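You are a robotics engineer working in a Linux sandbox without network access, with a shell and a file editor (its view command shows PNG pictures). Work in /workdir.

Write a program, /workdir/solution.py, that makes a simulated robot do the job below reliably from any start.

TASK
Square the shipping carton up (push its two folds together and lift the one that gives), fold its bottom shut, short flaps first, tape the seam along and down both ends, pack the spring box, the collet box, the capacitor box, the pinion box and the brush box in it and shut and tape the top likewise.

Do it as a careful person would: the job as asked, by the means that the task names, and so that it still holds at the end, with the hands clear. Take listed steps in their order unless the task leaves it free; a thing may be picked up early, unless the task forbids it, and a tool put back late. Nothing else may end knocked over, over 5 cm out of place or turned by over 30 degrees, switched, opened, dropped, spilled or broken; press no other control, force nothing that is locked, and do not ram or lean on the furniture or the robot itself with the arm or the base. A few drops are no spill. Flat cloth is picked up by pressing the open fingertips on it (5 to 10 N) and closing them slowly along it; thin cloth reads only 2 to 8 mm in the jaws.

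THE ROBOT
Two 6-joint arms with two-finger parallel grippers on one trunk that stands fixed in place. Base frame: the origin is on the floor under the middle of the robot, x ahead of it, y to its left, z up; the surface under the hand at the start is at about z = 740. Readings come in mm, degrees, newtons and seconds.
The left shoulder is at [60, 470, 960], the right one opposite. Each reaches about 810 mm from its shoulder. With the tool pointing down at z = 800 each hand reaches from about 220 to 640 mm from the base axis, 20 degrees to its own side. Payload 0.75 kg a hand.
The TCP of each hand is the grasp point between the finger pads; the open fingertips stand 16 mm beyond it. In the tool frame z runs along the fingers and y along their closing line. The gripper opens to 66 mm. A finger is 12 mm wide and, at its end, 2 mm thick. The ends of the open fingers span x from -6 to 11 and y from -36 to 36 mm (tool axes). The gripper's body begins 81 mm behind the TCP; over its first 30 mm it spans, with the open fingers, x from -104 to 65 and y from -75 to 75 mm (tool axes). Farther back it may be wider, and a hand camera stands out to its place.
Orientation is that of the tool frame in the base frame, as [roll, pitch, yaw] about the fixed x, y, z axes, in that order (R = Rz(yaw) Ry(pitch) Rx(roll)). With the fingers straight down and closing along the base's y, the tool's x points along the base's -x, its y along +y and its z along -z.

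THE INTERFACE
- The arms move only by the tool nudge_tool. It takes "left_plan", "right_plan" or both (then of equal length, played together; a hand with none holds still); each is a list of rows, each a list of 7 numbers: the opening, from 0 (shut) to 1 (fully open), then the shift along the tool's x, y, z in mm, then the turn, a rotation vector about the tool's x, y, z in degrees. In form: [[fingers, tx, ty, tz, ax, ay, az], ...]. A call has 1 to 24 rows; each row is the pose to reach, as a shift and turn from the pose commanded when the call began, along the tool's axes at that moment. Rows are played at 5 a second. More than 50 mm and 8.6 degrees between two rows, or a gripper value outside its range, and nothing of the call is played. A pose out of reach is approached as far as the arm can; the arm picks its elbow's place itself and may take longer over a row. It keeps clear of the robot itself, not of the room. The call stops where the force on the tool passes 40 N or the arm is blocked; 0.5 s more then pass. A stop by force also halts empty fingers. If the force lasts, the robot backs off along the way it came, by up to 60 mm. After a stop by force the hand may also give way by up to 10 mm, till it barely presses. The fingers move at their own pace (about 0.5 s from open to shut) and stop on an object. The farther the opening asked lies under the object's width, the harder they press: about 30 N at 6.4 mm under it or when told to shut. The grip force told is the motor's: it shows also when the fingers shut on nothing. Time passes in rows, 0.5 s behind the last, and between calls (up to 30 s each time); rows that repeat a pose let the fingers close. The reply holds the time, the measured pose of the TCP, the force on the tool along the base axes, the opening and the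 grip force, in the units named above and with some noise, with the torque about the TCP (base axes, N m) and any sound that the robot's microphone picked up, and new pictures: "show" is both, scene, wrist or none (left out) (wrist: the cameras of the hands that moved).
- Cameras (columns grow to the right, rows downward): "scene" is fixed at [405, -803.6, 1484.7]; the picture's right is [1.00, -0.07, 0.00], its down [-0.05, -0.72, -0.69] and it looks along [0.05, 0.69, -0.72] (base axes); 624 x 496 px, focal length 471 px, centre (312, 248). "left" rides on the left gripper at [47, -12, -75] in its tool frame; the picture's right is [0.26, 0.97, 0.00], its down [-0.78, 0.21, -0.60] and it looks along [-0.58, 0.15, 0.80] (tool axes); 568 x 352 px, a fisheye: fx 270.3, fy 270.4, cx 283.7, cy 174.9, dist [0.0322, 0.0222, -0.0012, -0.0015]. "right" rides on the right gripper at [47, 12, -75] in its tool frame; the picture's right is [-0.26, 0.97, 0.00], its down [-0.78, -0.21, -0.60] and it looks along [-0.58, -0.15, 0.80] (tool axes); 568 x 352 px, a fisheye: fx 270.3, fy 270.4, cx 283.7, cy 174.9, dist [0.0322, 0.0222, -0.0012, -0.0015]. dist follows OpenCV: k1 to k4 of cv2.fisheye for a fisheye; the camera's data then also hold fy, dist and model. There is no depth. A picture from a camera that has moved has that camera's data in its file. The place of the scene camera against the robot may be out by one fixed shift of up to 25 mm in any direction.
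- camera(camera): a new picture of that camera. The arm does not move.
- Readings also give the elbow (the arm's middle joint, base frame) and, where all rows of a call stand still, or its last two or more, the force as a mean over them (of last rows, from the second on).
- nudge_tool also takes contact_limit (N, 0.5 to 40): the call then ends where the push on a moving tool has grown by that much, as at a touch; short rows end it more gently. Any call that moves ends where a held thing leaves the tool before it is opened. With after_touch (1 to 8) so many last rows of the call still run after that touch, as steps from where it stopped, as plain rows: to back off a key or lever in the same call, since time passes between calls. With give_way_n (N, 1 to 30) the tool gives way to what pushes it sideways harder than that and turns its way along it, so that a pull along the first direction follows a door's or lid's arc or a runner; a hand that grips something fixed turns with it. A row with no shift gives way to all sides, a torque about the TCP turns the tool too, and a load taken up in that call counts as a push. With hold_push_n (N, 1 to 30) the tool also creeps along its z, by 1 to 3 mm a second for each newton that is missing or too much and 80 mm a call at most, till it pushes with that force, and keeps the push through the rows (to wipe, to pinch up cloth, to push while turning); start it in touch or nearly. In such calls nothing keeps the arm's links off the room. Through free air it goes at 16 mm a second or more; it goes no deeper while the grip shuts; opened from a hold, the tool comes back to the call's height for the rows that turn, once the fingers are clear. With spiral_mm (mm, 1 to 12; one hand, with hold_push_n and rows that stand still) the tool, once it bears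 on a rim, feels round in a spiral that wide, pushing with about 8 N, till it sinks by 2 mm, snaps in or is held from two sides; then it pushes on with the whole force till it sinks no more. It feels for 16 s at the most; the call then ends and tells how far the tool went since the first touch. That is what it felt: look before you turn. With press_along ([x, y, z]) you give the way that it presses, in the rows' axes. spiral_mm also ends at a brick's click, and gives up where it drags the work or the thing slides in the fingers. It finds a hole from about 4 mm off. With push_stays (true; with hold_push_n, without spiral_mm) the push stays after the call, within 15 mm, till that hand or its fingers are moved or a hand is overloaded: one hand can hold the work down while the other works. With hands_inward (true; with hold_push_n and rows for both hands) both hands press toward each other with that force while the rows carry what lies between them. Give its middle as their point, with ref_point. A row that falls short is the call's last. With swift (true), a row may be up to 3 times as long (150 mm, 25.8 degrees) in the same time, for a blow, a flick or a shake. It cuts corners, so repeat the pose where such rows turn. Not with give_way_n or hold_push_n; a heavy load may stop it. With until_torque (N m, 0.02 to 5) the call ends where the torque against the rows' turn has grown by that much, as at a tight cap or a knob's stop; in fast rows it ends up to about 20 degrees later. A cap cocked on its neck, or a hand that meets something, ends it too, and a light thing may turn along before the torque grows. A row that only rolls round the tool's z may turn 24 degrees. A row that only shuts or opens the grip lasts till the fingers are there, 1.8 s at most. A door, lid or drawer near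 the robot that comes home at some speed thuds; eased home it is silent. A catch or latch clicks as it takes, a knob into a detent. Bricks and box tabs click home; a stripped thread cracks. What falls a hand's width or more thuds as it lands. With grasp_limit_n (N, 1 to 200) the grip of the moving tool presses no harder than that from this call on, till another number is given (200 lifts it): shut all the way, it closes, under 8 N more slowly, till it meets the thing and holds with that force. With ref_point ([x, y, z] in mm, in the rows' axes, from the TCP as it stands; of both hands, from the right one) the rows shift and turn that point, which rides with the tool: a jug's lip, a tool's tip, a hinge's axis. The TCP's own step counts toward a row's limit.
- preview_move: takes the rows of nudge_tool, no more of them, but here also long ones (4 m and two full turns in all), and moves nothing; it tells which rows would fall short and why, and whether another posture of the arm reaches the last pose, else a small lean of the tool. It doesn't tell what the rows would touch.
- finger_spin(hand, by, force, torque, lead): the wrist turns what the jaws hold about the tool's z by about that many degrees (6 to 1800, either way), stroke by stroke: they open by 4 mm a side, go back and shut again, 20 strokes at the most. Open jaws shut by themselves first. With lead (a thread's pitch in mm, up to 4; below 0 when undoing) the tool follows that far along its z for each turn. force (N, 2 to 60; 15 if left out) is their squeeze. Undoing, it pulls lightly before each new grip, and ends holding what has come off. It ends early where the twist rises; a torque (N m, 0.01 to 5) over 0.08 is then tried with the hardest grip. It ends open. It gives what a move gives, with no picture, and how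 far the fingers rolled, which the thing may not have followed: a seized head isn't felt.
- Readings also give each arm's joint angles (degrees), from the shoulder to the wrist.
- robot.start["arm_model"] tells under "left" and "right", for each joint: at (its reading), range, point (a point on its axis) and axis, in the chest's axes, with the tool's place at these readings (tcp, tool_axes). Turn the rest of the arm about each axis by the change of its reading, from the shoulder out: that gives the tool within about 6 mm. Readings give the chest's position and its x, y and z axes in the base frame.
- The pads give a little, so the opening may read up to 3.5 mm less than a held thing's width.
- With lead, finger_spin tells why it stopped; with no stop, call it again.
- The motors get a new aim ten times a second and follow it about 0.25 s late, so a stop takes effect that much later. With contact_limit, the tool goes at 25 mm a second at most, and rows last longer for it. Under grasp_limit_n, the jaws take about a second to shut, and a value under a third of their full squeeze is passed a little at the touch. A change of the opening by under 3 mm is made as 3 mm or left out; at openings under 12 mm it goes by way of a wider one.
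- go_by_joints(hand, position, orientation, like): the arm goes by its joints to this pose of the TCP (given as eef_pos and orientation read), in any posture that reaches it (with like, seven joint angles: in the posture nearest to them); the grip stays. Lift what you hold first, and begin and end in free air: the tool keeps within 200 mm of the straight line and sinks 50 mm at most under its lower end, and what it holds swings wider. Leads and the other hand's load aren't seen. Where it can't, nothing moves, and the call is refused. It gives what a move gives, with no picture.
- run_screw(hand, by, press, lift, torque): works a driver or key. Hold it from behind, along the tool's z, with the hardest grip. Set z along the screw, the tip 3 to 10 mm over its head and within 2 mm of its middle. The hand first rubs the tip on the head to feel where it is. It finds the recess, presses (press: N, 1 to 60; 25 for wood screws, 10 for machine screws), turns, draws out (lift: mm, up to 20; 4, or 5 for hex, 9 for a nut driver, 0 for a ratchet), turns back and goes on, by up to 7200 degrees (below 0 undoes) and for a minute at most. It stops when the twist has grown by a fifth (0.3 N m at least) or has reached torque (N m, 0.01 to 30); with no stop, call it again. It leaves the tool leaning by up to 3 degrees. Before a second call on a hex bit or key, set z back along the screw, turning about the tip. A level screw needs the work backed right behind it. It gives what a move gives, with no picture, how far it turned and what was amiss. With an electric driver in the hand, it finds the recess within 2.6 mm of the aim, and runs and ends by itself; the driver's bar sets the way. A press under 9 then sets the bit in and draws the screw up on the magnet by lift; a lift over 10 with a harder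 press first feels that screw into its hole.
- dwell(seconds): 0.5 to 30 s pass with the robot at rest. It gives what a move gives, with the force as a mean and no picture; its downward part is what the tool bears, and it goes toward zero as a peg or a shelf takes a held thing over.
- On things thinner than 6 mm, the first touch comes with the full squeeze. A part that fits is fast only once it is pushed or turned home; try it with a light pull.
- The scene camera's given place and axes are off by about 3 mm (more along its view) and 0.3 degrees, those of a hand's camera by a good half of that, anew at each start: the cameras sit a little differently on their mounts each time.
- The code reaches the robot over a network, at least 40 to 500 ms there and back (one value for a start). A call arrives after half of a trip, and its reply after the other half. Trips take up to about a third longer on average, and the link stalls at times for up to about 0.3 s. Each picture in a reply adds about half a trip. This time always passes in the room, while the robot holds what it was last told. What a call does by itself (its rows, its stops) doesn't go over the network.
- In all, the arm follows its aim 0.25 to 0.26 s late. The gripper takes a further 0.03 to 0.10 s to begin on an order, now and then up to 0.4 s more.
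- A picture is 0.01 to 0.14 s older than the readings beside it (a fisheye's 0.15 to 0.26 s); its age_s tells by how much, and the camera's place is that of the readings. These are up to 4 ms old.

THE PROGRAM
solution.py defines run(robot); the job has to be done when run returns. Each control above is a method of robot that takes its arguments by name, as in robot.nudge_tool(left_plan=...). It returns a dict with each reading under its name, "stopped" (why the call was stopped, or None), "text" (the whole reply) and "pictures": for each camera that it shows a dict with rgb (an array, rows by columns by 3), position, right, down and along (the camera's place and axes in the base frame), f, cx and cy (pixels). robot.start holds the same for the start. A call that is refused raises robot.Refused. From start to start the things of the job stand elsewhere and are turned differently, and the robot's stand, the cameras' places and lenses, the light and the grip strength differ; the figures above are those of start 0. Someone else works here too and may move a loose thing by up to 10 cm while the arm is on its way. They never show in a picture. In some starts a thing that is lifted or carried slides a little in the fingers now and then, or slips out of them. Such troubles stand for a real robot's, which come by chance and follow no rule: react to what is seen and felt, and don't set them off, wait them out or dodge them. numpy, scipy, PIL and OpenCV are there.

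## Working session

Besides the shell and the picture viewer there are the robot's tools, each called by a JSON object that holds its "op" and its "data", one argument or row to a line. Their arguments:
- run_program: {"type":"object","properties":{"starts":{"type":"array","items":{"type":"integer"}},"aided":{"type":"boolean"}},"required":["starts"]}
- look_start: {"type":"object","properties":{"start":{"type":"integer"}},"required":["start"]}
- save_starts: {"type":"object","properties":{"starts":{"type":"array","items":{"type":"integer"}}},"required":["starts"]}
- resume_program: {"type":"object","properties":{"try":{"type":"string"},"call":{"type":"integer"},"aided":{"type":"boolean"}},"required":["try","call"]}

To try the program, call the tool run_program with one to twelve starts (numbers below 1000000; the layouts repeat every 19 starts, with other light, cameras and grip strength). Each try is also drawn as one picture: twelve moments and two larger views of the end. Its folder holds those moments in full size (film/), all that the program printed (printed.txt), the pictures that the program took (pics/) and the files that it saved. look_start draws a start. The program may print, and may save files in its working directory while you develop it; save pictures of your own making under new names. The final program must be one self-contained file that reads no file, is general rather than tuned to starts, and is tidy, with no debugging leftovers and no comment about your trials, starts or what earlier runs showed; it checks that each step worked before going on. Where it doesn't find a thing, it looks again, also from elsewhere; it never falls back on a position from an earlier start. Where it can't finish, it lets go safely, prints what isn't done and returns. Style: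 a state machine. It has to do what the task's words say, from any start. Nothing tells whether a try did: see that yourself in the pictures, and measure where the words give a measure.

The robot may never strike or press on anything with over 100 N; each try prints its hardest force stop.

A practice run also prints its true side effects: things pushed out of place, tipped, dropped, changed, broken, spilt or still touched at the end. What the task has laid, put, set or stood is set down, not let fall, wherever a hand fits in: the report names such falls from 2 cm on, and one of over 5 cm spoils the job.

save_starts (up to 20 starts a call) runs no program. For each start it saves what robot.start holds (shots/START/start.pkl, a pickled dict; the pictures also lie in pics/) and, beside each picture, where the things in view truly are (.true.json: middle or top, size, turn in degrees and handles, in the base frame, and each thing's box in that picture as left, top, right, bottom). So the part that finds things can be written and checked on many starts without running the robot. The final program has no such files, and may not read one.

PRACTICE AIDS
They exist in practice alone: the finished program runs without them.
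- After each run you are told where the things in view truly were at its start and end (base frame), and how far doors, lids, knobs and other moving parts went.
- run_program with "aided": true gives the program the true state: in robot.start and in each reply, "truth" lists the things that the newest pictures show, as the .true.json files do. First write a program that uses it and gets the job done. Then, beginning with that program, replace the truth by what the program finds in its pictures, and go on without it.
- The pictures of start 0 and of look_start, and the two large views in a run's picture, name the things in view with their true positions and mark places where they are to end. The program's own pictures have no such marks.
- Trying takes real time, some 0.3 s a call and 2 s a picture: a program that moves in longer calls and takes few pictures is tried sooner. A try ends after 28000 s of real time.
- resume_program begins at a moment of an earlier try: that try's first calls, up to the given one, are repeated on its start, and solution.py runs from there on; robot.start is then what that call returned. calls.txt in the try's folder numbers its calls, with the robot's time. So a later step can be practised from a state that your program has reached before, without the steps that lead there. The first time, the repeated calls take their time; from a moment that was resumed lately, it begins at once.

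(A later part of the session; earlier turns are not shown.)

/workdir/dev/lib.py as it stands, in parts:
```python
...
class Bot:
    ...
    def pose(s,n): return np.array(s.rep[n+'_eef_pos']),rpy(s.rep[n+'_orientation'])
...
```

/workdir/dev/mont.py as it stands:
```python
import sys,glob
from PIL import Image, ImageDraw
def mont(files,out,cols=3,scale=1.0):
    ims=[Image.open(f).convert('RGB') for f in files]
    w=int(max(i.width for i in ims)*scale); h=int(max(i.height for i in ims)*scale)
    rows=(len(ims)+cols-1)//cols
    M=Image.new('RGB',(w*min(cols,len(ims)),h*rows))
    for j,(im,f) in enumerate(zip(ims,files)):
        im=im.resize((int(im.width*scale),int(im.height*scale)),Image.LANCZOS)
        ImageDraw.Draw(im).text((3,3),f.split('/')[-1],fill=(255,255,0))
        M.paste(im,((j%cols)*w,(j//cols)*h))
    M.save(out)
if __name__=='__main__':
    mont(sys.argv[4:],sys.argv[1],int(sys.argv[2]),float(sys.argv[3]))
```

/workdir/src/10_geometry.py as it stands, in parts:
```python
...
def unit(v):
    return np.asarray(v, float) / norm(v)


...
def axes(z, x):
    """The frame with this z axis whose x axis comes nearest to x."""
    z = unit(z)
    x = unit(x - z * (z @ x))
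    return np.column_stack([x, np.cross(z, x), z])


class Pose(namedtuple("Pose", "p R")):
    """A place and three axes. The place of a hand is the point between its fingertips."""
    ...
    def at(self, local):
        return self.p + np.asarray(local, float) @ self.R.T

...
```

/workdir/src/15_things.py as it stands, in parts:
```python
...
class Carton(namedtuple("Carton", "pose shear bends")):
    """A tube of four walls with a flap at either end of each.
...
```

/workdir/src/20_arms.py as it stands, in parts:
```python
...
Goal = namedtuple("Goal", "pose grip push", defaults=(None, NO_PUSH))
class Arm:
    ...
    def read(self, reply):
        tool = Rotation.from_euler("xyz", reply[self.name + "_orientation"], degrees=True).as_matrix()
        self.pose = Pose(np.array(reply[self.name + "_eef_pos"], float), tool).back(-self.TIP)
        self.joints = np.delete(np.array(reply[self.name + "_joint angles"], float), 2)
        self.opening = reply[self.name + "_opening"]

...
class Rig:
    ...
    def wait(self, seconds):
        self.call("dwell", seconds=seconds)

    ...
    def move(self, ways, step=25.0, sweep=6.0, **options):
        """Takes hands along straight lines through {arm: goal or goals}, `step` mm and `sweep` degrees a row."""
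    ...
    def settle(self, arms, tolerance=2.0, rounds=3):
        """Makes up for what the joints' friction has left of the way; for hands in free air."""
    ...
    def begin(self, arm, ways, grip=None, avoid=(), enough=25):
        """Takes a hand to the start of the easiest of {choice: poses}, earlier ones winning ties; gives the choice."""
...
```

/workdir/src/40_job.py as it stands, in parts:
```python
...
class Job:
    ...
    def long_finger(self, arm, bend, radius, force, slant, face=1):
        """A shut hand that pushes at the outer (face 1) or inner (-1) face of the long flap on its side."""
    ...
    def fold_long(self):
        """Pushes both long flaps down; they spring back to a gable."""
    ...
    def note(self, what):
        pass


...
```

```bash
cd /workdir; head -c 29000 src/40_job.py
```

```text
# ---------------------------------------------------------------- the job

def pinch(flap, along, height, lean, facing):
    """The hand that takes a flap by its faces, leaning in the flap's plane."""
    return flap @ Pose(np.array([along, 0, height]), axes(-Z * cos(lean) - X * sin(lean), facing * X))


def leaning(place, toward, lean, front=-Z):
    """The hand whose wrist leans from the vertical toward a level direction, with its camera toward `front`."""
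    return Pose(place, axes(-Z * cos(lean) - toward * sin(lean), front))


class Job:
    WORK, WORK_YAW = np.array([445.0, -160.0]), -45.0
    PARKED = np.array([-25, -45, 120, 0, 85, 0.0])

    def __init__(self, robot):
        self.rig = Rig(robot)
        self.left, self.right = self.rig.arms
        self.sides = {self.left: -1, self.right: 1}
        self.eyes = Eyes(self.rig)
        self.carton = self.gun = self.gun_home = self.gun_hold = None
        self.boxes = {}
        self.rig.obstacles = self.obstacles

    def obstacles(self):
        return (self.carton.blocks() if self.carton else []) + self.clutter()

    def clutter(self):
        """The table and the loose things on it."""
        blocks = [Block(upright([600, 0, TABLE - 50], 0), np.array([400.0, 900, 50]))]
        blocks += [Block(pose, np.array(BOXES[name]) / 2) for name, pose in self.boxes.items()]
        if self.gun is not None and self.gun_hold is None:
            blocks += [Block(self.gun @ part.pose, part.half) for part in (Gun.HANDLE, Gun.HEAD)]
        return blocks

    def park(self, *arms):
        for arm in arms:
            self.rig.travel(arm, self.PARKED, grip=1.0)

    def look(self, expected=None):
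        self.carton = self.eyes.carton(expected or self.carton)
        return self.carton

    def at_work(self, carton, yaw=None, taped=0):
        """The carton standing at the work place."""
        height = Carton.ON_BOTTOM if self.taped or taped else Carton.ON_FLAPS
        return carton.moved(upright([*self.WORK, TABLE + height], self.WORK_YAW if yaw is None else yaw))

    taped = 0

    # ---- states

    def survey(self):
        self.park(*self.rig.arms)
        self.look()
        self.gun = self.gun_home = self.eyes.gun()
        self.boxes = self.eyes.boxes()
        return self.clear

    # ---- the boxes

    SLOTS = {"collet": (-50, 33, 11), "capacitor": (50, 33, 11), "spring": (-68, -34, 19), "pinion": (0, -33, -10),
             "brush": (69, -34, 19)}

    def box_grip(self, name, quarter, lean, skew=0):
        """The hand's pose in a box's frame; the wrist leans away from the camera's side."""
        place = np.array([-min(max(lean - 5, 0), 10) * (quarter % 2 == 0), 0, BOXES[name][2] / 2 - 13])
        return Pose(np.zeros(3), turn(Z, 90 * quarter + skew)) @ Pose(place, axes(X * sin(lean) - Z * cos(lean), X))

    def box_grips(self, name, packing):
        """The grips that fit a box, the plainer ones first; to pack it, the hand has to lean clear of the short flaps."""
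        quarters = [q for q in (0, 2, 1, 3) if BOXES[name][1 - q % 2] <= (BOXES[name][1] if packing else 56)]
        leans = self.SLOTS[name][2:] if packing else (0, 12, -12, 24, -24, 35, -35)
        return sorted(itertools.product(quarters, leans, (0, 12, -12)),
                      key=lambda g: abs(g[1]) + 2 * abs(g[2]) + 3 * BOXES[name][1 - g[0] % 2])

    def rate_grip(self, arm, name, box, grip, carton):
        """How easily a hand takes a box that lies so, or sets it down there."""
        hand = box @ self.box_grip(name, *grip)
        if arm.slack(hand) < 0:
            return -99.0
        others = [Block(pose, np.array(BOXES[other]) / 2) for other, pose in self.boxes.items() if other != name]
        spread = min(BOXES[name][1 - grip[0] % 2] + 24, 66) / 2
        fingers = hand.at([[x * (6 + 0.4 * back), y * (spread + 3 + 0.3 * back), -back]
                           for x in (-1, 0, 1) for y in (-1, 1) for back in (0, 15, 30, 60)])
        room = min(gap(block, fingers).min() for block in others + carton.blocks())
        return min(3 * room, arm.ease([hand + 70 * Z, hand], self.clutter() + carton.blocks())[0], 12)

    def best_grip(self, arm, name, box, carton, packing=False):
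        best = -99.0, None
        for grip in self.box_grips(name, packing):
            best = max(best, (self.rate_grip(arm, name, box, grip, carton), grip), key=lambda pair: pair[0])
            if best[0] >= 12:
                break
        return best

    def pick(self, arm, name, grip):
        """Takes a box off the table; gives the hand's pose in the box's frame."""
        rig, width = self.rig, BOXES[name][1 - grip[0] % 2]
        hand = self.boxes[name] @ self.box_grip(name, *grip)
        rig.begin(arm, {0: [hand + 75 * Z, hand]}, min((width + 24) / 66, 1))
        self.boxes[name] = self.eyes.box(name, arm, self.boxes[name])
        hand = self.boxes[name] @ self.box_grip(name, *grip)
        rig.move({arm: hand + 28 * Z})
        rig.settle([arm])
        rig.move({arm: hand}, step=10)
        rig.jaws({arm: 0.0})
        self.note(("picked", name, grip))
        hold = self.box_grip(name, *grip[:2])
        del self.boxes[name]
        arm.cargo = np.array([[*hold.inverse().p, 42]])
        rig.move({arm: hand + 80 * Z}, step=15)
        return hold

    def set_down(self, arm, name, hand, height):
        """Lowers the held box from a height till it stands, and lets go."""
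        rig = self.rig
        rig.move({arm: hand + 22 * Z}, step=18)
        rig.settle([arm])
        rig.move({arm: Goal(hand, push=-2 * Z)}, step=6)
        self.note(("down", name))
        rig.jaws({arm: (arm.opening + 11) / 66}, 3)
        arm.cargo = np.zeros((0, 4))
        rig.move({arm: hand + height * Z}, step=18)

    def shift_box(self, name, places, wanted=lambda box: True):
        """Moves a box to the first of the places where it is free and wanted, by whichever arm can."""
        size = np.array(BOXES[name])
        others = [Block(pose, np.array(BOXES[other]) / 2) for other, pose in self.boxes.items() if other != name]
        places = [np.r_[place, TABLE + size[2] / 2] for place in places]
        places = [place for place in places if min(gap(block, place) for block in others + self.carton.blocks()) > norm(size[:2]) / 2 + 12]
        for arm in self.rig.arms:
            rating, grip = self.best_grip(arm, name, self.boxes[name], self.carton)
            for place, yaw in itertools.product(places if rating > 0 else [], range(0, 360, 20)):
                box = upright(place, yaw)
                if self.rate_grip(arm, name, box, grip[:2], self.carton) > 6 and wanted(box):
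                    hand = box @ self.pick(arm, name, grip)
                    self.rig.begin(arm, {0: [hand + 80 * Z, hand]})
                    self.set_down(arm, name, hand, 70)
                    self.boxes[name] = box
                    self.boxes[name] = self.eyes.box(name, arm, box)
                    self.park(arm)
                    return True
        return False

    def in_the_way(self, name, box):
        """Whether a box lies where the carton or a hand needs room, or could not be fetched later."""
        flat, open_carton = self.carton, self.at_work(self.carton, taped=1).bent([Carton.LEFT, Carton.RIGHT], -55.0)._replace(shear=90.0)
        fold = upright(flat.corner(-1, -1), flat.yaw)
        zones = [Block(upright([*self.WORK, TABLE], -55), np.array([185.0, 125, 60])), Block(fold, np.array([85.0, 45, 60])),
                 Block(upright(flat.pose.p, flat.yaw), np.array([195.0, 150, 60]))]
        outline = box.at(np.array([[1, 1, 0], [1, -1, 0], [-1, 1, 0], [-1, -1, 0]]) * BOXES[name] / 2)
        return min(gap(zone, outline).min() for zone in zones) < 0 or self.best_grip(self.left, name, box, open_carton)[0] < 3

    def clear(self):
        """Moves the boxes that are in the way to the left."""
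        grid = sorted(itertools.product(range(350, 561, 30), range(-30, 331, 30)), key=lambda p: norm(np.subtract(p, [420, 250])))
        for name in sorted(self.boxes, key=lambda n: -self.boxes[n].p[1]):
            if self.in_the_way(name, self.boxes[name]):
                if not (self.shift_box(name, grid, lambda box: not self.in_the_way(name, box))
                        or self.shift_box(name, grid, lambda box: self.best_grip(self.left, name, box, self.carton)[0] > 6)):
                    raise Setback(f"the {name} box cannot be moved out of the way")
                return self.clear
        return self.open_up

    def pack(self):
        """Packs one box with the right hand, or has the left one pass a box to it."""
        rig, arm, relay = self.rig, self.right, self.WORK + [-75, 215]
        if not self.boxes:
            self.park(arm)
            return self.crease_short

        names = sorted(self.boxes, key=lambda n: norm(self.boxes[n].p[:2] - relay))
        for name in names:
            rating, grip = self.best_grip(arm, name, self.boxes[name], self.carton, True)
            if rating > 3:
                break
        else:
            name = names[0]
            places = sorted((relay + step for step in itertools.product((0, 15, 30), range(-30, 61, 15))), key=lambda p: norm(p - relay))
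            self.park(arm)
            if not self.shift_box(name, places, lambda box: self.best_grip(arm, name, box, self.carton, True)[0] > 9):
                raise Setback(f"the {name} box cannot be passed to the right hand")
            return self.pack
        hold = self.pick(arm, name, grip)
        along, across, _ = self.SLOTS[name]

        def hand(facing):
            floor = -Carton.ON_BOTTOM + Carton.BOARD * (1 + (abs(along) > 0))
            place = np.array([along, across, floor + BOXES[name][2] / 2 + 3])
            return self.carton.pose @ Pose(place, turn(X, 7 * np.sign(across)) @ turn(Z, facing - 90 * grip[0])) @ hold

        facings = [0, 180] if along == 0 else [0 if along > 0 else 180]
        facing = rig.begin(arm, {f: [hand(f) + 190 * Z, hand(f)] for f in facings})
        self.look()
        rig.move({arm: hand(facing) + 180 * Z})
        rig.settle([arm])
        self.set_down(arm, name, hand(facing), 180)
        return self.pack

    def open_up(self):
        """Pushes the flat carton's folds together and lifts the right one till the short walls stand."""
        rig, left, right = self.rig, self.left, self.right
        carton = self.look()
        along, _, front = carton.pose.R.T
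        openings = {left: 3.0, right: 14.0}

        def nail(arm, place, lean=30):
            outward = self.sides[arm] * along
            return leaning(place + (openings[arm] / 2 + 2) * (outward * cos(lean) - Z * sin(lean)), outward, lean, front)

        def on_table(arm, place):
            return nail(arm, np.r_[place[:2], TABLE + (openings[arm] + 4) * sin(30)])

        spots = {arm: on_table(arm, carton.corner(side, side) + 14 * side * along) for arm, side in self.sides.items()}
        for arm, spot in spots.items():
            rig.begin(arm, {0: [spot + 70 * Z, spot]}, openings[arm] / 66)
        rig.move({arm: spot + 20 * Z for arm, spot in spots.items()})
        rig.settle(rig.arms)
        rig.move({arm: Goal(spot - 3 * Z, push=-3 * Z) for arm, spot in spots.items()}, step=8)
        stop, level = left.pose, right.pose.p[2] - spots[right].p[2]
        hinge = carton.corner(1, -1) + along * (along @ (stop.p - spots[left].p) - 12)
        hinge[2] = TABLE + Carton.BOARD + level

        def arc(angle, radius, force, lean=30):
            place = hinge + radius * (along * cos(angle) + Z * sin(angle)) + 3 * (along * sin(angle) - Z * cos(angle)) * (angle > 30)
            return Goal(nail(right, place, lean), push=-force * along)

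        def held(force):
            return Goal(stop, push=0.8 * force * along - 6 * Z)

        rig.move({left: held(6), right: arc(2, 150, 7)._replace(push=-7 * along - Z)}, step=8)
        rig.move({left: [held(8), held(20)], right: [arc(11, 150, 8), arc(11, 150, 19)]}, step=8)
        self.note("pushed")
        rig.move({left: [held(12), held(8), held(5)], right: [arc(20, 148, 12), arc(30, 146, 8), arc(45, 142, 5)]}, step=8)
        self.note("45")
        steps = [(60, 138, 3, 35), (75, 135, 3, 45), (88, 135, 3, 52)]
        rig.move({left: held(4), right: [arc(*step) for step in steps]}, step=10)
        self.note("88")
        rig.wait(8)
        rig.move({left: held(1), right: [arc(angle, 138, 0, 40) for angle in (70, 50, 30, 20)]}, step=12)
        rig.move({left: stop + 90 * Z - 25 * along, right: [arc(20, 185, 0, 40), arc(45, 230, 0, 35)]}, step=20)
        self.park(left, right)
        self.look(carton._replace(shear=34.0, pose=carton.pose + 38 * Z - 12 * along))
        return self.stand_up

    def stand_up(self):
        """Takes the lying carton by its upper bottom flap and stands it on its top flaps."""
        carton = self.carton
        self.carry(carton, self.at_work(carton, -58))
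        self.look(self.at_work(carton, -58)._replace(shear=35.0))
        return self.square_up

    def carry(self, carton, target):
        """Moves the carton by a long flap to where the target stands."""
        rig, arm, lying = self.rig, self.right, carton.pose.R[2, 2] < 0.5
        taken = Carton.LEFT if lying else Carton.RIGHT
        flap = carton.flap(taken)
        ways = {}
        for dip, lean, along, facing in itertools.product((25, 35, 45) if lying else (0,), (0, -20, 20, -40),
                                                          (-55,) if lying else (0, -45, 45), (1, -1)):
            hold = pinch(flap, along, 35, lean, facing).turned(flap.R[:, 0], -dip) - 0.3 * dip * Z
            goal = pinch(target.flap(taken), along, 35, lean, facing)
            height = goal.p[2] + (65 if lying else 20)
            ways[dip, lean, along, facing] = [hold.back(80), hold, hold + (height - hold.p[2]) * Z, goal + (height - goal.p[2]) * Z,
                                              goal, goal.back(75)]
        choice = rig.begin(arm, ways, 1.0)
        self.note(choice)
        _, hold, raised, above, goal, after = ways[choice]
        rig.move({arm: hold}, step=15)
        self.note("around")
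        rig.move({arm: Goal(hold + 2.2 * choice[0] * Z, 0.0)}, step=18)
        rig.jaws({arm: 0.0}, 2)
        self.note("pinched")
        rig.move({arm: [raised, above, goal + 8 * Z]}, step=18, sweep=5)
        self.note("carried")
        rig.move({arm: Goal(goal, push=-3 * Z)}, step=5)
        rig.jaws({arm: 0.5})
        rig.move({arm: after}, step=20)
        self.carton = target
        self.park(arm)

    def square_up(self):
        """Shears the standing carton by its long flaps far past square, so that it springs back to square."""
        rig, carton = self.rig, self.carton
        flaps = {self.left: Carton.RIGHT, self.right: Carton.LEFT}
        leans = {self.left: (38, 44, 50), self.right: (15, 8, 0)}
        along = Carton.LENGTH / 2 - np.clip(32 / np.tan(np.radians(min(carton.shear, 80))), 52, 78)
        square = self.at_work(carton).bent(range(4), 0.0)._replace(shear=88.0)

        def sheared(shear, rise):
            other = square._replace(shear=float(shear))
            return other.moved(other.pose + square.wall(Carton.RIGHT).p - other.wall(Carton.RIGHT).p + rise * Z)

        def hand(arm, stage, lean, facing):
            return pinch(stage.flap(flaps[arm]), along, 45, lean, facing)

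        def goals(stages, force=0.0):
            apart = [unit(hand(self.right, stage, 0, 1).p - hand(self.left, stage, 0, 1).p) for stage in stages]
            return {arm: [Goal(hand(arm, stage, *choice), push=-force * self.sides[arm] * way) for stage, way in zip(stages, apart)]
                    for arm, choice in choices.items()}

        stages = [carton, carton.moved(carton.pose + 12 * Z)] + [sheared(shear, 15) for shear in (60, 90, 115, 139)]
        choices = {arm: rig.begin(arm, {c: [hand(arm, carton, *c) + 70 * Z] + [hand(arm, stage, *c) for stage in stages]
                                        for c in itertools.product(leans[arm], (1, -1))}, 0.55) for arm in flaps}
        self.note(list(choices.values()))
        rig.move(goals(stages[:1]), step=15)
        rig.settle(rig.arms)
        rig.jaws({arm: 0.0 for arm in flaps}, 5)
        self.note("pinched")
        rig.move(goals(stages[1:4], 2), step=10)
        self.note("90")
        rig.move(goals(stages[4:], 5), step=10)
        self.note("138")
        rig.wait(14)
        self.note("held")
        self.carton = square
        rig.move(goals([sheared(112, 15), sheared(88, 15), square]), step=12)
        self.note("down")
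        rig.jaws({arm: 0.5 for arm in flaps})
        rig.move({arm: arm.target.back(35) + 50 * Z for arm in flaps}, step=15)
        self.park(*rig.arms)
        self.look()
        return self.crease_short

    def place(self):
        self.carry(self.carton, self.at_work(self.carton))
        self.look()
        return self.splay if self.taped else self.crease_short

    def crease_short(self):
        """Bends each short flap inward by pinching it and rolling the hand about its crease."""
        rig, arm = self.rig, self.right
        for flap in (Carton.NEAR, Carton.FAR):
            carton = self.look()

            def hand(bend, along, lean, facing):
                return pinch(carton.flap(flap, bend), along, 40, lean, facing)

            start = carton.bends[flap]
            choices = itertools.product((0, -12, 12, -24, 24), (0, -8, 8, -16, 16), (1, -1))
            choice = rig.begin(arm, {c: [hand(start, *c).back(80), hand(start, *c), hand(55, *c)] for c in choices}, 0.7,
                               avoid=[carton.blocks()[4 + long] for long in (Carton.LEFT, Carton.RIGHT)])
            self.note(choice)
            rig.move({arm: hand(start, *choice)}, step=20)
            rig.jaws({arm: 0.0}, 5)
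            rig.move({arm: [Goal(hand(bend, *choice), push=-10 * Z) for bend in np.linspace(start, 55, 5)]}, sweep=4)
            self.note("rolled")
            rig.wait(8)
            rig.move({arm: [hand(55, *choice), hand(31, *choice)]}, sweep=4)
            rig.jaws({arm: 0.35}, 3)
            rig.move({arm: [hand(31, *choice).back(60), hand(31, *choice).back(60) + 50 * Z]}, step=20)
            self.carton = carton.bent([flap], 30.0)
        self.park(arm)
        self.look()
        return self.fold_short

    def fold_short(self):
        """Pushes both short flaps deep into the carton, so that they spring back to level."""
        rig, carton = self.rig, self.carton
        flaps = {self.left: Carton.NEAR, self.right: Carton.FAR}

        def finger(arm, bend, radius, force, lean):
            flap = carton.flap(flaps[arm], bend)
            outward = carton.wall(flaps[arm]).R[:, 1]
            return Goal(leaning(flap.at([0, 2, radius]), outward, lean), 0.0, -force * flap.R[:, 1])

        for arm in flaps:
            rig.begin(arm, {0: [finger(arm, -5, 110, 0, 42).pose, finger(arm, 137, 56, 0, 28).pose]}, 0.0)
        rig.move({arm: finger(arm, 8, 56, 0, 42) for arm in flaps})
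        rig.settle(rig.arms, 3)
        steps = [(50, 60, 5, 42), (80, 56, 7, 40), (95, 56, 8, 36), (110, 56, 9, 33), (125, 56, 11, 30), (137, 56, 13, 28)]
        rig.move({arm: [finger(arm, *step) for step in steps] for arm in flaps}, step=10)
        self.note("deep")
        rig.wait(15)
        rig.move({arm: [finger(arm, 60, 52, 0, 38), finger(arm, 0, 130, 0, 42)] for arm in flaps}, step=14)
        self.carton = carton.bent(flaps.values(), 84.0)._replace(shear=90.0)
        self.park(*rig.arms)
        self.look()
        return self.fold_long

    def long_finger(self, arm, bend, radius, force, slant, face=1):
        """A shut hand that pushes at the outer (face 1) or inner (-1) face of the long flap on its side."""
        carton, side = self.carton, -self.sides[arm]
        flap = carton.flap(Carton.LEFT if side > 0 else Carton.RIGHT, bend)
        along, across, _ = carton.pose.R.T
        lengthwise, outward = slant
        tool = -unit(Z + along * np.tan(np.radians(lengthwise)) + side * across * np.tan(np.radians(outward)))
        return Goal(Pose(flap.at([0, 2 * face, radius]) - 25 * along, axes(tool, -side * along)), 0.0, -force * face * flap.R[:, 1])

    SLANTS = {"left": [(-40, 20), (-45, 15), (-35, 25), (-50, 15)], "right": [(25, 25), (15, 30), (35, 20)]}

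    def fold_long(self):
        """Pushes both long flaps down; they spring back to a gable."""
        rig, carton = self.rig, self.carton
        starts = {self.left: carton.bends[Carton.LEFT] - 22, self.right: carton.bends[Carton.RIGHT] - 22}
        slants = {}
        for arm, start in starts.items():
            slants[arm] = rig.begin(arm, {slant: [self.long_finger(arm, start, 100, 0, slant).pose + 40 * Z,
                                                  self.long_finger(arm, start, 55, 0, slant).pose,
                                                  self.long_finger(arm, 90, 55, 0, slant).pose] for slant in self.SLANTS[arm.name]}, 0.0)
        self.note(list(slants.values()))
        rig.move({arm: [self.long_finger(arm, start, radius, 0, slants[arm]) for radius in (100, 55)] for arm, start in starts.items()})
        rig.settle(rig.arms, 3)
        for bends in ((starts[self.left] + 22, 30), (45, 90)):
            rig.move({arm: [self.long_finger(arm, bend, 55, np.interp(bend, [0, 90], [2, 9]), slants[arm])
                            for bend in np.linspace(*bends, 4)] for arm in starts}, step=8)
            self.note(bends)
        rig.wait(12)
        rig.move({arm: [self.long_finger(arm, bend, radius, 0, slants[arm]) for bend, radius in ((65, 55), (35, 58), (10, 120))]
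                  for arm in starts}, step=12)
        self.carton = carton.bent([Carton.LEFT, Carton.RIGHT], 53.0)
        self.park(*rig.arms)
        self.look()
        return self.take_gun

    def gun_grip(self, slope):
        """The hand's pose in the gun's frame."""
        return Pose(np.array([-50.0, -17, -10]), axes(X * cos(slope) - Z * sin(slope), X))

    def hold_gun(self, hold):
        """Notes how the hand lies in the gun's frame, or that it has let go."""
        arm, self.gun_hold = self.right, hold
        if hold is None:
            arm.load, arm.contact, arm.cargo = None, np.zeros(3), np.zeros((0, 4))
        else:
            arm.load, arm.contact = (Gun.WEIGHT, hold.local([20, 0, 0])), hold.local(Gun.ROLLER)
            arm.cargo = np.column_stack([hold.local(Gun.BALLS[:, :3]), Gun.BALLS[:, 3]])

    def take_gun(self):
        rig, arm = self.rig, self.right
        self.gun = self.eyes.gun()
        hold = self.gun @ self.gun_grip(72)
        rig.begin(arm, {0: [hold.back(100), hold, hold + 190 * Z]}, 1.0)
        rig.move({arm: hold.back(50)})
        rig.settle([arm])
        rig.move({arm: hold}, step=12)
        rig.settle([arm])
        rig.jaws({arm: 0.0}, 5)
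        self.note("gripped")
        self.hold_gun(self.gun_grip(33))
        rig.move({arm: hold + 190 * Z}, step=10)
        self.hold_gun(self.eyes.gun_hold(self.gun_hold))
        return self.tape

    def roller(self, place, lean, push=NO_PUSH):
        """The goal that brings the gun's roller to a place in the lid's frame."""
        lid = self.carton.lid
        attitude = lid.R @ axes(-Y, X * sin(lean) - Z * cos(lean))
        gun = Pose(lid.at(place + self.seam_shift) - attitude @ Gun.ROLLER, attitude)
        return Goal(gun @ self.gun_hold, 0.0, lid.R @ push)

    def land(self, place, normal, lean, force):
        """Sets the roller on a face with a force, and notes where the face is felt."""
        rig, arm = self.rig, self.right
        rig.move({arm: self.roller(place + 20 * normal, lean)}, step=12)
        rig.settle([arm])
        rig.move({arm: self.roller(place + 3 * normal, lean)}, step=5)
        for _ in range(4):
            rig.move({arm: self.roller(place, lean, -force * normal)}, step=5)
            short = (arm.pose.at(arm.contact) - arm.target.at(arm.contact)) @ self.carton.lid.R @ normal
            self.seam_shift += short * normal
            if abs(short) < 2.5:
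                return

    def stroke(self, start, end, normal, lean, overrun=0):
        """Rolls tape on between two places on a face; where the tape is not heard to run, it tries beside that."""
        rig, arm = self.rig, self.right
        places = np.linspace(start, end, int(norm(np.subtract(end, start)) / 40) + 2) + Gun.ROLLER_RADIUS * normal
        onward, done, middle = unit(places[1] - places[0]), 0, self.seam_shift[1]
        self.seam_shift = middle * Y
        for aside, force in ((0, 7), (0, 11), (14, 9), (-14, 9), (26, 9), (-26, 9)):
            self.seam_shift[1], done = middle + aside, max(done - 1, 0)
            self.land(places[done], normal, lean, force)
            self.note("pressed")
            for place in places[done + 1:]:
                rips = rig.rips
                rig.move({arm: self.roller(place, lean, onward - force * normal)}, step=5)
                self.note("rolled")
                if rig.rips == rips:
                    break
                done += 1
            else:
                place = place + overrun * onward
                rig.move({arm: self.roller(place, lean, onward - force * normal)}, step=5)
                self.note("overrun")
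            rig.move({arm: self.roller(place + 20 * normal, lean)}, step=8)
            if done == len(places) - 1:
                return
        raise Setback("the tape does not take")

    def tape(self):
        rig, left, right, lid = self.rig, self.left, self.right, self.carton.lid
        end, self.seam_shift = Carton.LENGTH / 2 + Carton.BOARD, np.zeros(3)
        way = [self.roller(*goal) for goal in (([end + 40, 0, 75], 8), ([end + 30, 0, -55], 8), ([0, 0, 12], 12),
                                               ([-end, 0, 12], 12), ([-end - 30, 0, -55], 55))]
        rig.begin(right, {0: [goal.pose for goal in way]})
        self.hold_gun(self.eyes.gun_hold(self.gun_hold))
        press = leaning(lid.at([-65, 0, 0]), lid.R @ heading(150), 45)
        rig.begin(left, {0: [press + 95 * Z, press]}, 1.0)
        rig.move({left: [press + 55 * Z, Goal(press + 35 * Z, push=-7 * Z), Goal(press, push=-20 * Z)]}, step=8)
        self.note("held")
        self.stroke([end, 0, -55], [end, 0, -18], X, 8, overrun=24)
        rig.move({right: self.roller([end + 25, 0, 32], 10)}, step=12)
        self.stroke([end - 10, 0, 0], [5, 0, 0], Z, 12)
        aside = leaning(lid.at([-10, 58, 0]), lid.R @ heading(135), 45)
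        rig.move({left: [Goal(press + 25 * Z), Goal(aside + 25 * Z, 0.0), Goal(aside, push=-16 * Z)]}, step=12)
        self.note("aside")
        self.stroke([20, 0, 0], [18 - end, 0, 0], Z, 12, overrun=20)
        rig.move({right: self.roller([-end - 38, 0, 32], 55)}, step=12, sweep=4)
        self.stroke([-end, 0, -8], [-end, 0, -38], -X, 55, overrun=12)
        self.land(np.array([-end - Gun.ROLLER_RADIUS, 0, -20]), -X, 55, 7)
        rig.move({right: self.roller([-end - Gun.ROLLER_RADIUS, 0, 15], 55, 7 * X)}, step=5)
        self.note("corner")
        rig.move({right: [self.roller([-end - 50, 0, 25], 50), self.roller([-end - 90, 0, 60], 30)]}, step=12)
        self.note("cut")
        rig.move({left: aside + 100 * Z})
        self.carton = self.carton.bent([Carton.LEFT, Carton.RIGHT], 90.0)
        self.taped += 1
        self.park(left)
        return self.put_gun

    def put_gun(self):
        rig, arm = self.rig, self.right
        down = self.gun_home @ self.gun_grip(72)
        rig.begin(arm, {0: [down + 190 * Z, down]})
        self.hold_gun(self.eyes.gun_hold(self.gun_hold))
        rig.move({arm: down + 3 * Z}, step=8)
        self.note("down")
        self.hold_gun(None)
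        rig.move({arm: down}, step=5)
        rig.jaws({arm: 0.8})
        rig.move({arm: down.back(110)}, step=15)
        self.gun = self.gun_home
        self.park(arm)
        self.gun = self.eyes.gun()
        self.note((self.gun_home.inverse() @ self.gun).p.round().tolist() + [round(self.gun_home.angle_to(self.gun))])
        self.look()
        return self.swing if self.taped == 1 else None

    def shove(self, target):
        """Slides the shut carton over the table, caged at two opposite corners between open fingers."""
        rig, carton = self.rig, self.carton

        def hand(arm, stage, choice, away=0.0):
            side, (lean, facing) = self.sides[arm], choice
            outward = side * stage.pose.R @ heading(-45)
            place = stage.corner(side, -side) + (away - 23) * outward + 12 * Z
            return Goal(leaning(place, outward, lean, facing * Z), 1.0, -2.5 * outward * (away == 0))

        stages = [(carton, 22), (carton, 0), (target, 0), (target, 25)]
        choices = list(itertools.product((40, 32, 25, 48), (-1, 1)))
        chosen = {arm: rig.begin(arm, {c: [hand(arm, carton, c, 22).pose + 70 * Z] + [hand(arm, s, c, away).pose for s, away in stages]
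                                       for c in choices}, 1.0, self.clutter(), enough=15) for a
```

```bash
cd /workdir; tail -c +29001 src/40_job.py; cat dev/harness.py dev/build.py
```

```text
rm in rig.arms}
        self.note(list(chosen.values()))
        for stage, away in stages:
            rig.move({arm: hand(arm, stage, chosen[arm], away) for arm in rig.arms}, step=8, sweep=3)
            self.note(away)
        rig.move({arm: arm.target + 80 * Z for arm in rig.arms})
        self.carton = target
        self.park(*rig.arms)
        self.look()

    def swing(self):
        self.shove(self.carton.moved(upright([self.WORK[0], self.WORK[1] + 20, self.carton.pose.p[2]], -70)))
        return self.turn_over

    def turn_over(self):
        """Squeezes the carton's ends between both hands and lays it on its side, the open flaps toward the robot."""
        rig, carton, pivot = self.rig, self.carton, np.array([0, -25.0, 2])
        lying = carton.pose @ Pose(np.zeros(3), turn(X, -90))
        lying = lying + (TABLE + Carton.WIDTH / 2 + Carton.BOARD - lying.p[2]) * Z + 20 * carton.pose.R[:, 1]
        start, end = carton.pose.at(pivot), lying.at(pivot)
        stages = [(start, 0), (start + 45 * Z, 0), (start + 45 * Z, 45), (end + 30 * Z, 90), (end + 2 * Z, 90)]

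        def hand(arm, stage, choice, away=0.0):
            """Fingertips grip a wall only while they stand nearly square to it."""
            (place, roll), (dip, swing, facing) = stage, choice
            outward = self.sides[arm] * carton.pose.R[:, 0]
            pose = leaning(place + (Carton.LENGTH / 2 + Carton.BOARD + 1 + away) * outward, turn(Z, -swing) @ outward, 90 - dip)
            return pose.rolled(facing + self.sides[arm] * roll)

        def way(arm, choice):
            touch = hand(arm, stages[0], choice, 22)
            return [touch + 100 * Z, touch] + [hand(arm, stage, choice) for stage in stages]

        def goals(stages, force, away=0.0):
            return {arm: [Goal(hand(arm, stage, chosen[arm], away), push=-force * side * carton.pose.R[:, 0]) for stage in stages]
                    for arm, side in self.sides.items()}

        choices = [(*slant, facing) for slant in ((8, 0), (8, 8), (13, 0), (13, 8)) for facing in range(-180, 180, 45)]
        chosen = {arm: rig.begin(arm, {c: way(arm, c) for c in choices}, 0.0, self.clutter(), enough=15) for arm in rig.arms}
        self.note(list(chosen.values()))
        rig.move(goals(stages[:1], 0, 22))
        rig.settle(rig.arms)
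        rig.move(goals(stages[:1], 0), step=6)
        rig.move(goals(stages[:1], 11), step=6)
        self.note("squeezed")
        for stage in stages[1:]:
            rig.move(goals([stage], 11), step=10, sweep=5)
            self.note(stage[1:])
        rig.move(goals(stages[-1:], 0, 25), step=6)
        rig.move({arm: arm.target + 120 * Z for arm in rig.arms})
        self.carton = Carton(lying @ Pose(np.zeros(3), turn(X, 180)), 180 - carton.shear, (0.0,) * 4 + (90.0,) * 4)
        self.park(*rig.arms)
        self.look()
        return self.place

    def splay(self):
        """Spreads the long flaps so that a hand fits in."""
        rig, carton = self.rig, self.carton
        slants = {}
        for arm in rig.arms:
            slants[arm] = rig.begin(arm, {slant: [self.long_finger(arm, 15, 55, 0, slant, -1).pose + 70 * Z,
                                                  self.long_finger(arm, -98, 55, 0, slant, -1).pose]
                                          for slant in {"left": [(-38, 0), (-45, 0)], "right": [(30, 5), (20, 5)]}[arm.name]}, 0.0)
        rig.move({arm: self.long_finger(arm, 15, 55, 0, slants[arm], -1) for arm in rig.arms})
        rig.settle(rig.arms, 3)
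        for bends in ((0, -40), (-55, -98)):
            rig.move({arm: [self.long_finger(arm, bend, 55, np.interp(-bend, [0, 90], [2, 7]), slants[arm], -1)
                            for bend in np.linspace(*bends, 4)] for arm in rig.arms}, step=8)
            self.note(bends)
        rig.wait(12)
        rig.move({arm: [self.long_finger(arm, bend, radius, 0, slants[arm], -1) for bend, radius in ((-60, 55), (-30, 58), (-10, 130))]
                  for arm in rig.arms}, step=12)
        self.carton = carton.bent([Carton.LEFT, Carton.RIGHT], -58.0)
        self.park(*rig.arms)
        self.look()
        return self.pack

    def note(self, what):
        pass


def run(robot):
    state = Job(robot).survey
    while state:
        state = state()
import pickle, sys, time
np.set_printoptions(suppress=True, precision=1, linewidth=200)
class Counted:
    def __init__(s, robot, n=0): s._r, s.n, s.start, s.Refused, s.last, s.heard = robot, n, robot.start, robot.Refused, robot.start, []
    def __getattr__(s, name):
        if name.startswith('__'): raise AttributeError(name)
        def f(**kw):
            s.n += 1
            rep = getattr(s._r, name)(**kw)
            if 'left_eef_pos' in rep: s.last = rep
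            for l in rep['text'].split('\n'):
                if 'heard' in l: s.heard.append(l.replace('heard: ', ''))
                if 'out of reach' in l or 'would meet' in l: print('!!', s.n, l[:160])
            if rep.get('stopped'): print('!! STOP', s.n, rep['stopped'][:160])
            return rep
        return f
def true_carton(T, expected):
    g = lambda n: T.get('shipping carton' + n)
    def fit(shear):
        c = Carton(Pose(np.zeros(3), np.eye(3)), shear, (0.0,) * 8); A, B = [], []
        for i, n in enumerate([' right', ' back', ' left', ' front']):
            w = g(n + ' wall' if i < 3 else '')
            if w: A.append(c.wall(i).p); B.append(w['centre'])
            for j, e in enumerate([' bottom flap', ' top flap']):
                if g(n + e):
                    f = c.flap(i + 4 * j); A += [f.p, f.at([60, 0, 0])]; B += [g(n + e)['pivot'], np.array(g(n + e)['pivot']) + 60 * np.array(g(n + e)['axis'])]
        A, B = np.array(A), np.array(B); R = Rotation.align_vectors(B - B.mean(0), A - A.mean(0))[0].as_matrix(); p = B.mean(0) - R @ A.mean(0)
        return np.abs(A @ R.T + p - B).mean(), R, p
    lw = g(' left wall') or g(' right wall')
    shear = lw['now'] if lw else optimize.minimize_scalar(lambda a: fit(a)[0], bounds=(1, 140)).x
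    err, R, p = fit(shear)
    if err > 2: print('TRUTH FIT', err)
    names = [' right', ' back', ' left', ' front']; ends = [' bottom flap', ' top flap']
    if R[2, 2] < -0.7 or R[2, 2] < 0.5 and expected and R[:, 2] @ expected.pose.R[:, 2] < -0.5:
        R = R @ turn(X, 180); shear = 180 - shear; names = [' right', ' front', ' left', ' back']; ends = ends[::-1]
    old = expected.bends if expected else (0.0,) * 8
    return Carton(Pose(p, R), shear, tuple(g(n + e)['now'] if g(n + e) else old[4 * j + i] for j, e in enumerate(ends) for i, n in enumerate(names)))
def show(c):
    tilt = np.degrees(np.arccos(np.clip(abs(c.pose.R[2]).max(), 0, 1)))
    return f"C{c.pose.p.round().astype(int)} y{c.yaw:.0f} t{tilt:.0f} w{c.shear:.0f} b" + '/'.join(f'{b:.0f}' for b in c.bends[:4])
class TrueEyes:
    def __init__(s, rig):
        s.rig, s.T = rig, {}
        s.add(rig.robot.start)
    def add(s, rep):
        s.T = {k: v for k, v in s.T.items() if 'carton' not in k}
        s.T.update({t['name']: t for t in rep.get('truth', [])})
    def see(s, cam='scene'): s.add(s.rig.call('camera', camera=cam)); return s.T
    def carton(s, expected):
        s.add(s.rig.robot.last); at = expected.pose.p if expected else np.array([440., -200, 750])
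        if not s.T.get('shipping carton inside'): s.see()
        if sum('flap' in n for n in s.T) < 6:
            arm = s.rig.right if s.rig.right.load is None else s.rig.left
            s.rig.travel(arm, Pose(np.array([at[0] - 110, at[1] + (-60 if arm is s.rig.right else 160), 1040.]), axes(-Z, -X))); s.add(s.rig.robot.last)
            if sum('flap' in n for n in s.T) < 6: s.see()
        return true_carton(s.T, expected)
    def gun(s):
        s.T.pop('red tape gun', None); s.see()
        if 'red tape gun' not in s.T:
            s.rig.travel(s.rig.right, Pose(np.array([420, -500, 1000.]), axes(-Z, -X))); s.see('right')
        t = s.T['red tape gun']; return upright(t['centre'], t['yaw'])
    def boxes(s):
        s.see(); return {n: upright(s.T[n + ' box']['centre'], s.T[n + ' box']['yaw']) for n in BOXES if n + ' box' in s.T}
    def box(s, name, arm, guess):
        s.T.pop(name + ' box', None); s.add(s.rig.robot.last)
        if name + ' box' not in s.T: s.see(arm.name)
        t = s.T[name + ' box']; return upright(t['centre'], azimuth(guess.R[:, 0]) + wrap(t['yaw'] - azimuth(guess.R[:, 0]), 90 if name == 'pinion' else 180))
    def gun_pose(s, guess):
        s.T.pop('red tape gun', None); s.add(s.rig.robot.last)
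        if 'red tape gun' not in s.T: s.see('right')
        t = s.T['red tape gun']; c, h = np.array(t['centre']), np.array(t['handles'][0])
        a = axes(np.array([-94., -17, 0]), Y); b = axes(h - c, guess.R[:, 1])
        return Pose(c, b @ a.T)
    def gun_hold(s, guess):
        hand = s.rig.right.pose; hold = s.gun_pose(hand @ guess.inverse()).inverse() @ hand
        print('   hold', hold.p, 'z', hold.R[:, 2] * 100, 'slope %.0f' % azimuth([hold.R[0, 2], -hold.R[2, 2]]))
        return hold
if CFG.get('truth', '1') == '1': Eyes = TrueEyes
def note(job, what):
    rig = job.rig; out = f'#{rig.robot.n} {what} '
    out += ' '.join(f"{a.name[0]}{(a.pose.p - a.target.p).round().astype(int)}o{a.opening:.0f}" for a in rig.arms if np.abs(a.aim - job.PARKED).max() > 1 and a.name[0] in CFG.get('arms', 'lr'))
    if CFG.get('notes', '1') == '1':
        E = TrueEyes(rig); E.add(rig.robot.last)
        try: c = true_carton(E.T, job.carton); out += ' ' + show(c) * (show(c) != getattr(job, 'shown', '')); job.shown = show(c)
        except Exception as e: c = None
        if job.gun_hold is not None and c:
            g = c.lid.inverse() @ E.gun_pose(job.right.pose @ job.gun_hold.inverse())
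            out += f" roller{g.at(Gun.ROLLER).round().astype(int)} lean{azimuth([-g.R[2, 0], g.R[0, 0]]):.0f}"
            h = (c.lid @ g).inverse() @ job.right.pose; out += f" hold{h.p.round().astype(int)} s{azimuth([h.R[0, 2], -h.R[2, 2]]):.0f}"
        if isinstance(what, tuple) and what[1:2] and str(what[1]) + ' box' in E.T and c and what[0] == 'down':
            t = E.T[what[1] + ' box']; out += f" box{c.pose.local(t['centre']).round().astype(int)} y{wrap(t['yaw'] - c.yaw, 90):.0f} t{t.get('tilt')}"
    print(out, *[h[:40] for h in rig.robot.heard]); rig.robot.heard.clear()
Job.note = note
def save(job, name):
    rig = job.rig; robot, obs = rig.robot, rig.obstacles; rig.robot = rig.obstacles = None
    pickle.dump(job, open(f'ck_{robot.n:04d}_{name}.pkl', 'wb')); rig.robot, rig.obstacles = robot, obs
class Loader(pickle.Unpickler):
    def find_class(s, m, n): return globals()[n] if n in globals() and not m.startswith(('numpy', 'scipy', 'builtins')) else super().find_class(m, n)
def run(robot):
    import types
    m = sys.modules.get(Job.__module__)
    if m is None or getattr(m, 'Job', None) is not Job:
        m = sys.modules[Job.__module__] = types.ModuleType(Job.__module__); m.__dict__.update(globals())
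    if 'resume' in CFG:
        _, n, name = CFG['resume'].split('/')[-1][:-4].split('_', 2)
        job = Loader(open(CFG['resume'], 'rb')).load(); job.rig.robot = Counted(robot, int(n)); job.rig.obstacles = job.obstacles
        if job.gun is not None and job.gun.p[2] > 800: job.gun = job.gun_home
        for a in job.rig.arms: a.__dict__ = {**Arm(a.name, robot.start).__dict__, **a.__dict__}
        if CFG.get('at', '').startswith('exp'): return globals()[CFG['at']](job)
        state = getattr(job, CFG.get('at', name))
    else:
        job = Job(Counted(robot)); state = job.survey
    while state:
        save(job, state.__name__)
        print(f"== #{job.rig.robot.n} t={job.rig.robot.last['clock']:.0f} {state.__name__}", show(job.carton) if job.carton else '')
        if state.__name__ == CFG.get('stop') and job.rig.robot.n > int(n if 'resume' in CFG else 0): break
        state = state()
"""build.py [final] | build.py dev [key=value ...]   keys: resume=RUN:STATE[#n] stop=STATE truth=0/1"""
import sys,glob,pickle,os
src=''.join(open(f).read() for f in sorted(glob.glob('/workdir/src/*.py')))
a=sys.argv[1:]
if a and a[0]=='dev':
    cfg=dict(x.split('=',1) for x in a[1:])
    if 'resume' in cfg:
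        run,name=cfg['resume'].split(':'); run=glob.glob(f'/workdir/runs/{run}*')[0]
        fs=sorted(glob.glob(f'{run}/ck_*_{name}.pkl')) or sorted(glob.glob(f'{run}/ck_{name}_*.pkl'))
        cfg['resume']=fs[int(cfg.get('nth',0))]; print('try',run[9:],'call',int(os.path.basename(cfg['resume']).split('_')[1]))
    src+='\n\nCFG = '+repr(cfg)+'\n'+open('/workdir/dev/harness.py').read()
    if cfg.get('at','').startswith('exp'): src+='\n'+open('/workdir/dev/exp.py').read()
open('/workdir/solution.py','w').write(src)
compile(src,'solution.py','exec')
```

```bash
cd /workdir; ls runs | tail -8; tail -30 runs/082*/printed.txt; ls runs/082*/ runs/082*/film
```

```text
075_start18
076_start18
077_start18
078_start18
079_start18
080_start18
081_start18
082_start18
== #467 t=1416 crease_short C[ 428 -156  791] y-47 t0 w92 b-0/-55/1/-59
#471 (0, 0, -1) r[ 1 -1  3]o46 C[ 425 -170  791] y-54 t0 w92 b-0/-55/1/-60
#474 rolled r[ 0 -2 -4]o2 C[ 425 -170  791] y-54 t0 w92 b-0/-55/56/-60
#479 (0, 0, 1) r[ 0 -1  3]o46 C[ 426 -169  790] y-55 t0 w92 b-0/-55/32/-60
#482 rolled r[-1  7  3]o3 C[ 426 -169  790] y-55 t0 w92 b55/-55/32/-60
== #490 t=1495 fold_short C[ 426 -169  790] y-55 t0 w92 b30/-55/32/-60
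#497 deep l[ 5 -2  7]o0 r[-7 10 -1]o0 C[ 426 -169  790] y-55 t0 w92 b136/-55/138/-60
== #505 t=1563 fold_long C[ 425 -168  790] y-55 t0 w92 b82/-55/84/-60
#509 [(-45, 15), (35, 20)] l[-1 -2 10]o0 r[2 0 0]o0 C[ 425 -168  790] y-55 t0 w92 b82/-55/84/-60
#514 (-54.900000000000006, 30) l[-10   3 -19]o0 r[-1 10  2]o0 C[ 425 -179  790] y-34 t0 w90 b87/38/87/49
!! STOP 515 stopped in row 8 (right hand): the force on the tool passed its limit at 41 N (the readings are from after the stop); the commanded pose is now the measured one
Traceback (most recent call last):
  File "solution.py", line 1287, in run
    state = state()
  File "solution.py", line 935, in fold_long
    rig.move({arm: [self.long_finger(arm, bend, 55, np.interp(bend, [0, 90], [2, 9]), slants[arm])
    ~~~~~~~~^^^^^^^^^^^^^^^^^^^^^^^^^^^^^^^^^^^^^^^^^^^^^^^^^^^^^^^^^^^^^^^^^^^^^^^^^^^^^^^^^^^^^^
  File "solution.py", line 429, in move
    self.play(tracks, **options)
    ~~~~~~~~~^^^^^^^^^^^^^^^^^^^
  File "solution.py", line 400, in play
    raise Blocked(reply["stopped"] or "the arms would meet")
<run_path>.Blocked: stopped in row 8 (right hand): the force on the tool passed its limit at 41 N (the readings are from after the stop); the commanded pose is now the measured one
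runs/082_start18/:
calls.txt
ck_0467_crease_short.pkl
ck_0490_fold_short.pkl
ck_0505_fold_long.pkl
film
film.png
pics
printed.txt
solution.py

runs/082_start18/film:
00_793s.png
01_834s.png
02_926s.png
03_978s.png
04_1031s.png
05_1148s.png
06_1210s.png
07_1342s.png
08_1416s.png
09_1416s.png
10_1573s.png
11_1593s.png
```

```bash
cd /workdir; python dev/mont.py /tmp/m.png 2 1.3 runs/082*/film/10_* runs/082*/film/11_*
```

```text
(no output)
```

View /tmp/m.png

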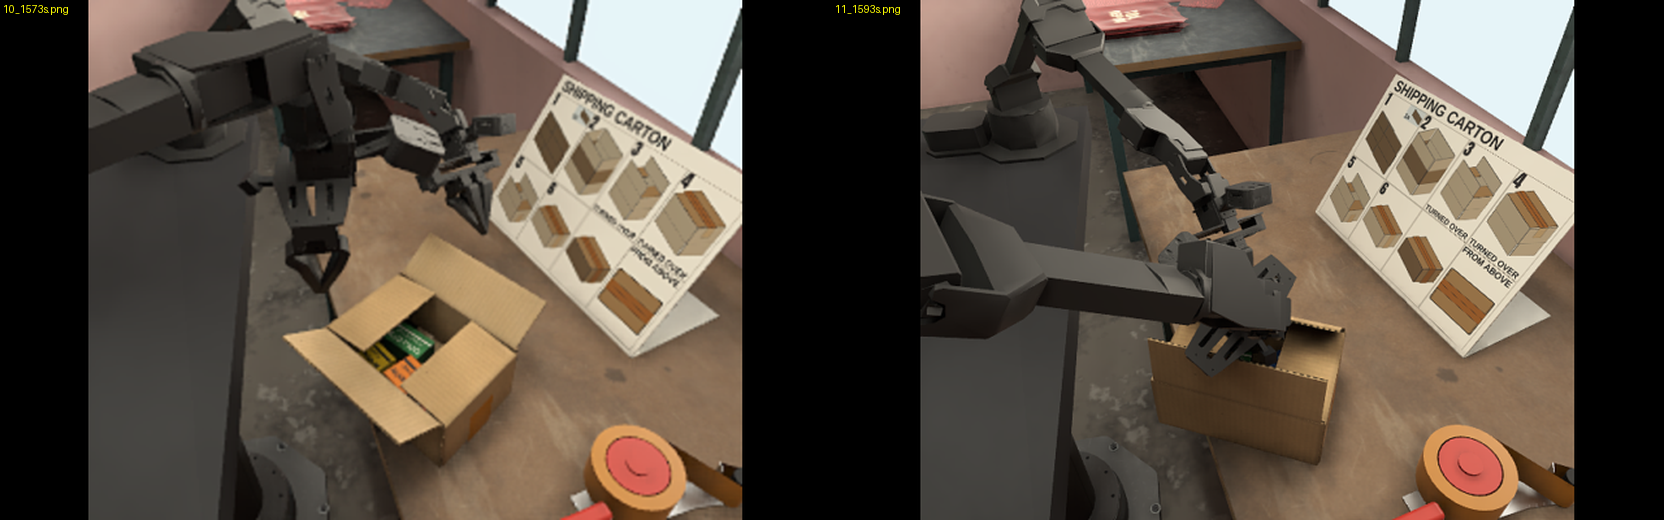

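```bash
cd /workdir; python - <<'E'
import re
s=open('src/40_job.py').read()
old=s[s.index('    def long_finger'):s.index('    SLANTS = ')]
new='''    def long_finger(self, arm, bend, radius, force, slant, face=1):
        """A shut hand that pushes at the outer (face 1) or inner (-1) face of the long flap on its side."""
        carton, side = self.carton, -self.sides[arm]
        flap = carton.flap(Carton.LEFT if side > 0 else Carton.RIGHT, bend)
        along, across, _ = carton.pose.R.T
        lengthwise, outward = slant
        tool = -unit(Z + along * np.tan(np.radians(lengthwise)) + side * across * np.tan(np.radians(outward)))
        place, normal = flap.at([0, 2 * face, radius]) - 25 * along, face * flap.R[:, 1]
        if face > 0 > bend:
            overlap = Carton.FLAP - radius
            lengthwise_lag = overlap * np.tan(np.radians(lengthwise)) * min(-bend / 20, 1)
            place, normal = flap.at([0, 2, Carton.FLAP]) - overlap * Z - (25 + lengthwise_lag) * along, side * across
        return Goal(Pose(place, axes(tool, -side * along)), 0.0, -force * normal)

'''
s=s.replace(old,new)
old=s[s.index('    def fold_long'):s.index('        rig.wait(12)\n        rig.move({arm: [self.long_finger(arm, bend, radius, 0, slants[arm]) for bend, radius in ((65')]
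new='''    def fold_long(self):
        """Pushes both long flaps down; they spring back to a gable."""
        rig, carton = self.rig, self.carton
        starts = {self.left: min(carton.bends[Carton.LEFT], -1), self.right: min(carton.bends[Carton.RIGHT], -1)}

        def beside(arm, slant):
            return self.long_finger(arm, starts[arm], 55, 0, slant).pose - 22 * self.sides[arm] * carton.pose.R[:, 1]

        slants = {arm: rig.begin(arm, {slant: [beside(arm, slant) + 75 * Z, beside(arm, slant), self.long_finger(arm, 90, 55, 0, slant).pose]
                                       for slant in self.SLANTS[arm.name]}, 0.0) for arm in starts}
        self.note(list(slants.values()))
        rig.move({arm: beside(arm, slants[arm]) for arm in starts})
        rig.settle(rig.arms, 3)
        if min(starts.values()) < -15:
            rig.move({arm: [self.long_finger(arm, bend, 55, force, slants[arm]) for bend, force in zip(np.linspace(start, 0, 4), (1, 3, 3.5, 4))]
                      for arm, start in starts.items()}, step=6)
            self.note("upright")
            rig.wait(6)
        for bends in ((0, 30), (45, 90)):
            rig.move({arm: [self.long_finger(arm, bend, 55, np.interp(bend, [0, 90], [2, 9]), slants[arm])
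                            for bend in np.linspace(*bends, 4)] for arm in starts}, step=8)
            self.note(bends)
'''
s=s.replace(old,new)
open('src/40_job.py','w').write(s)
E
python dev/build.py dev resume=082:fold_long; ls runs/082*/pics | head; ls runs/081*/pics | wc -l
```

```text
try runs/082_start18 call 505
540_scene.json
540_scene.png
2
```

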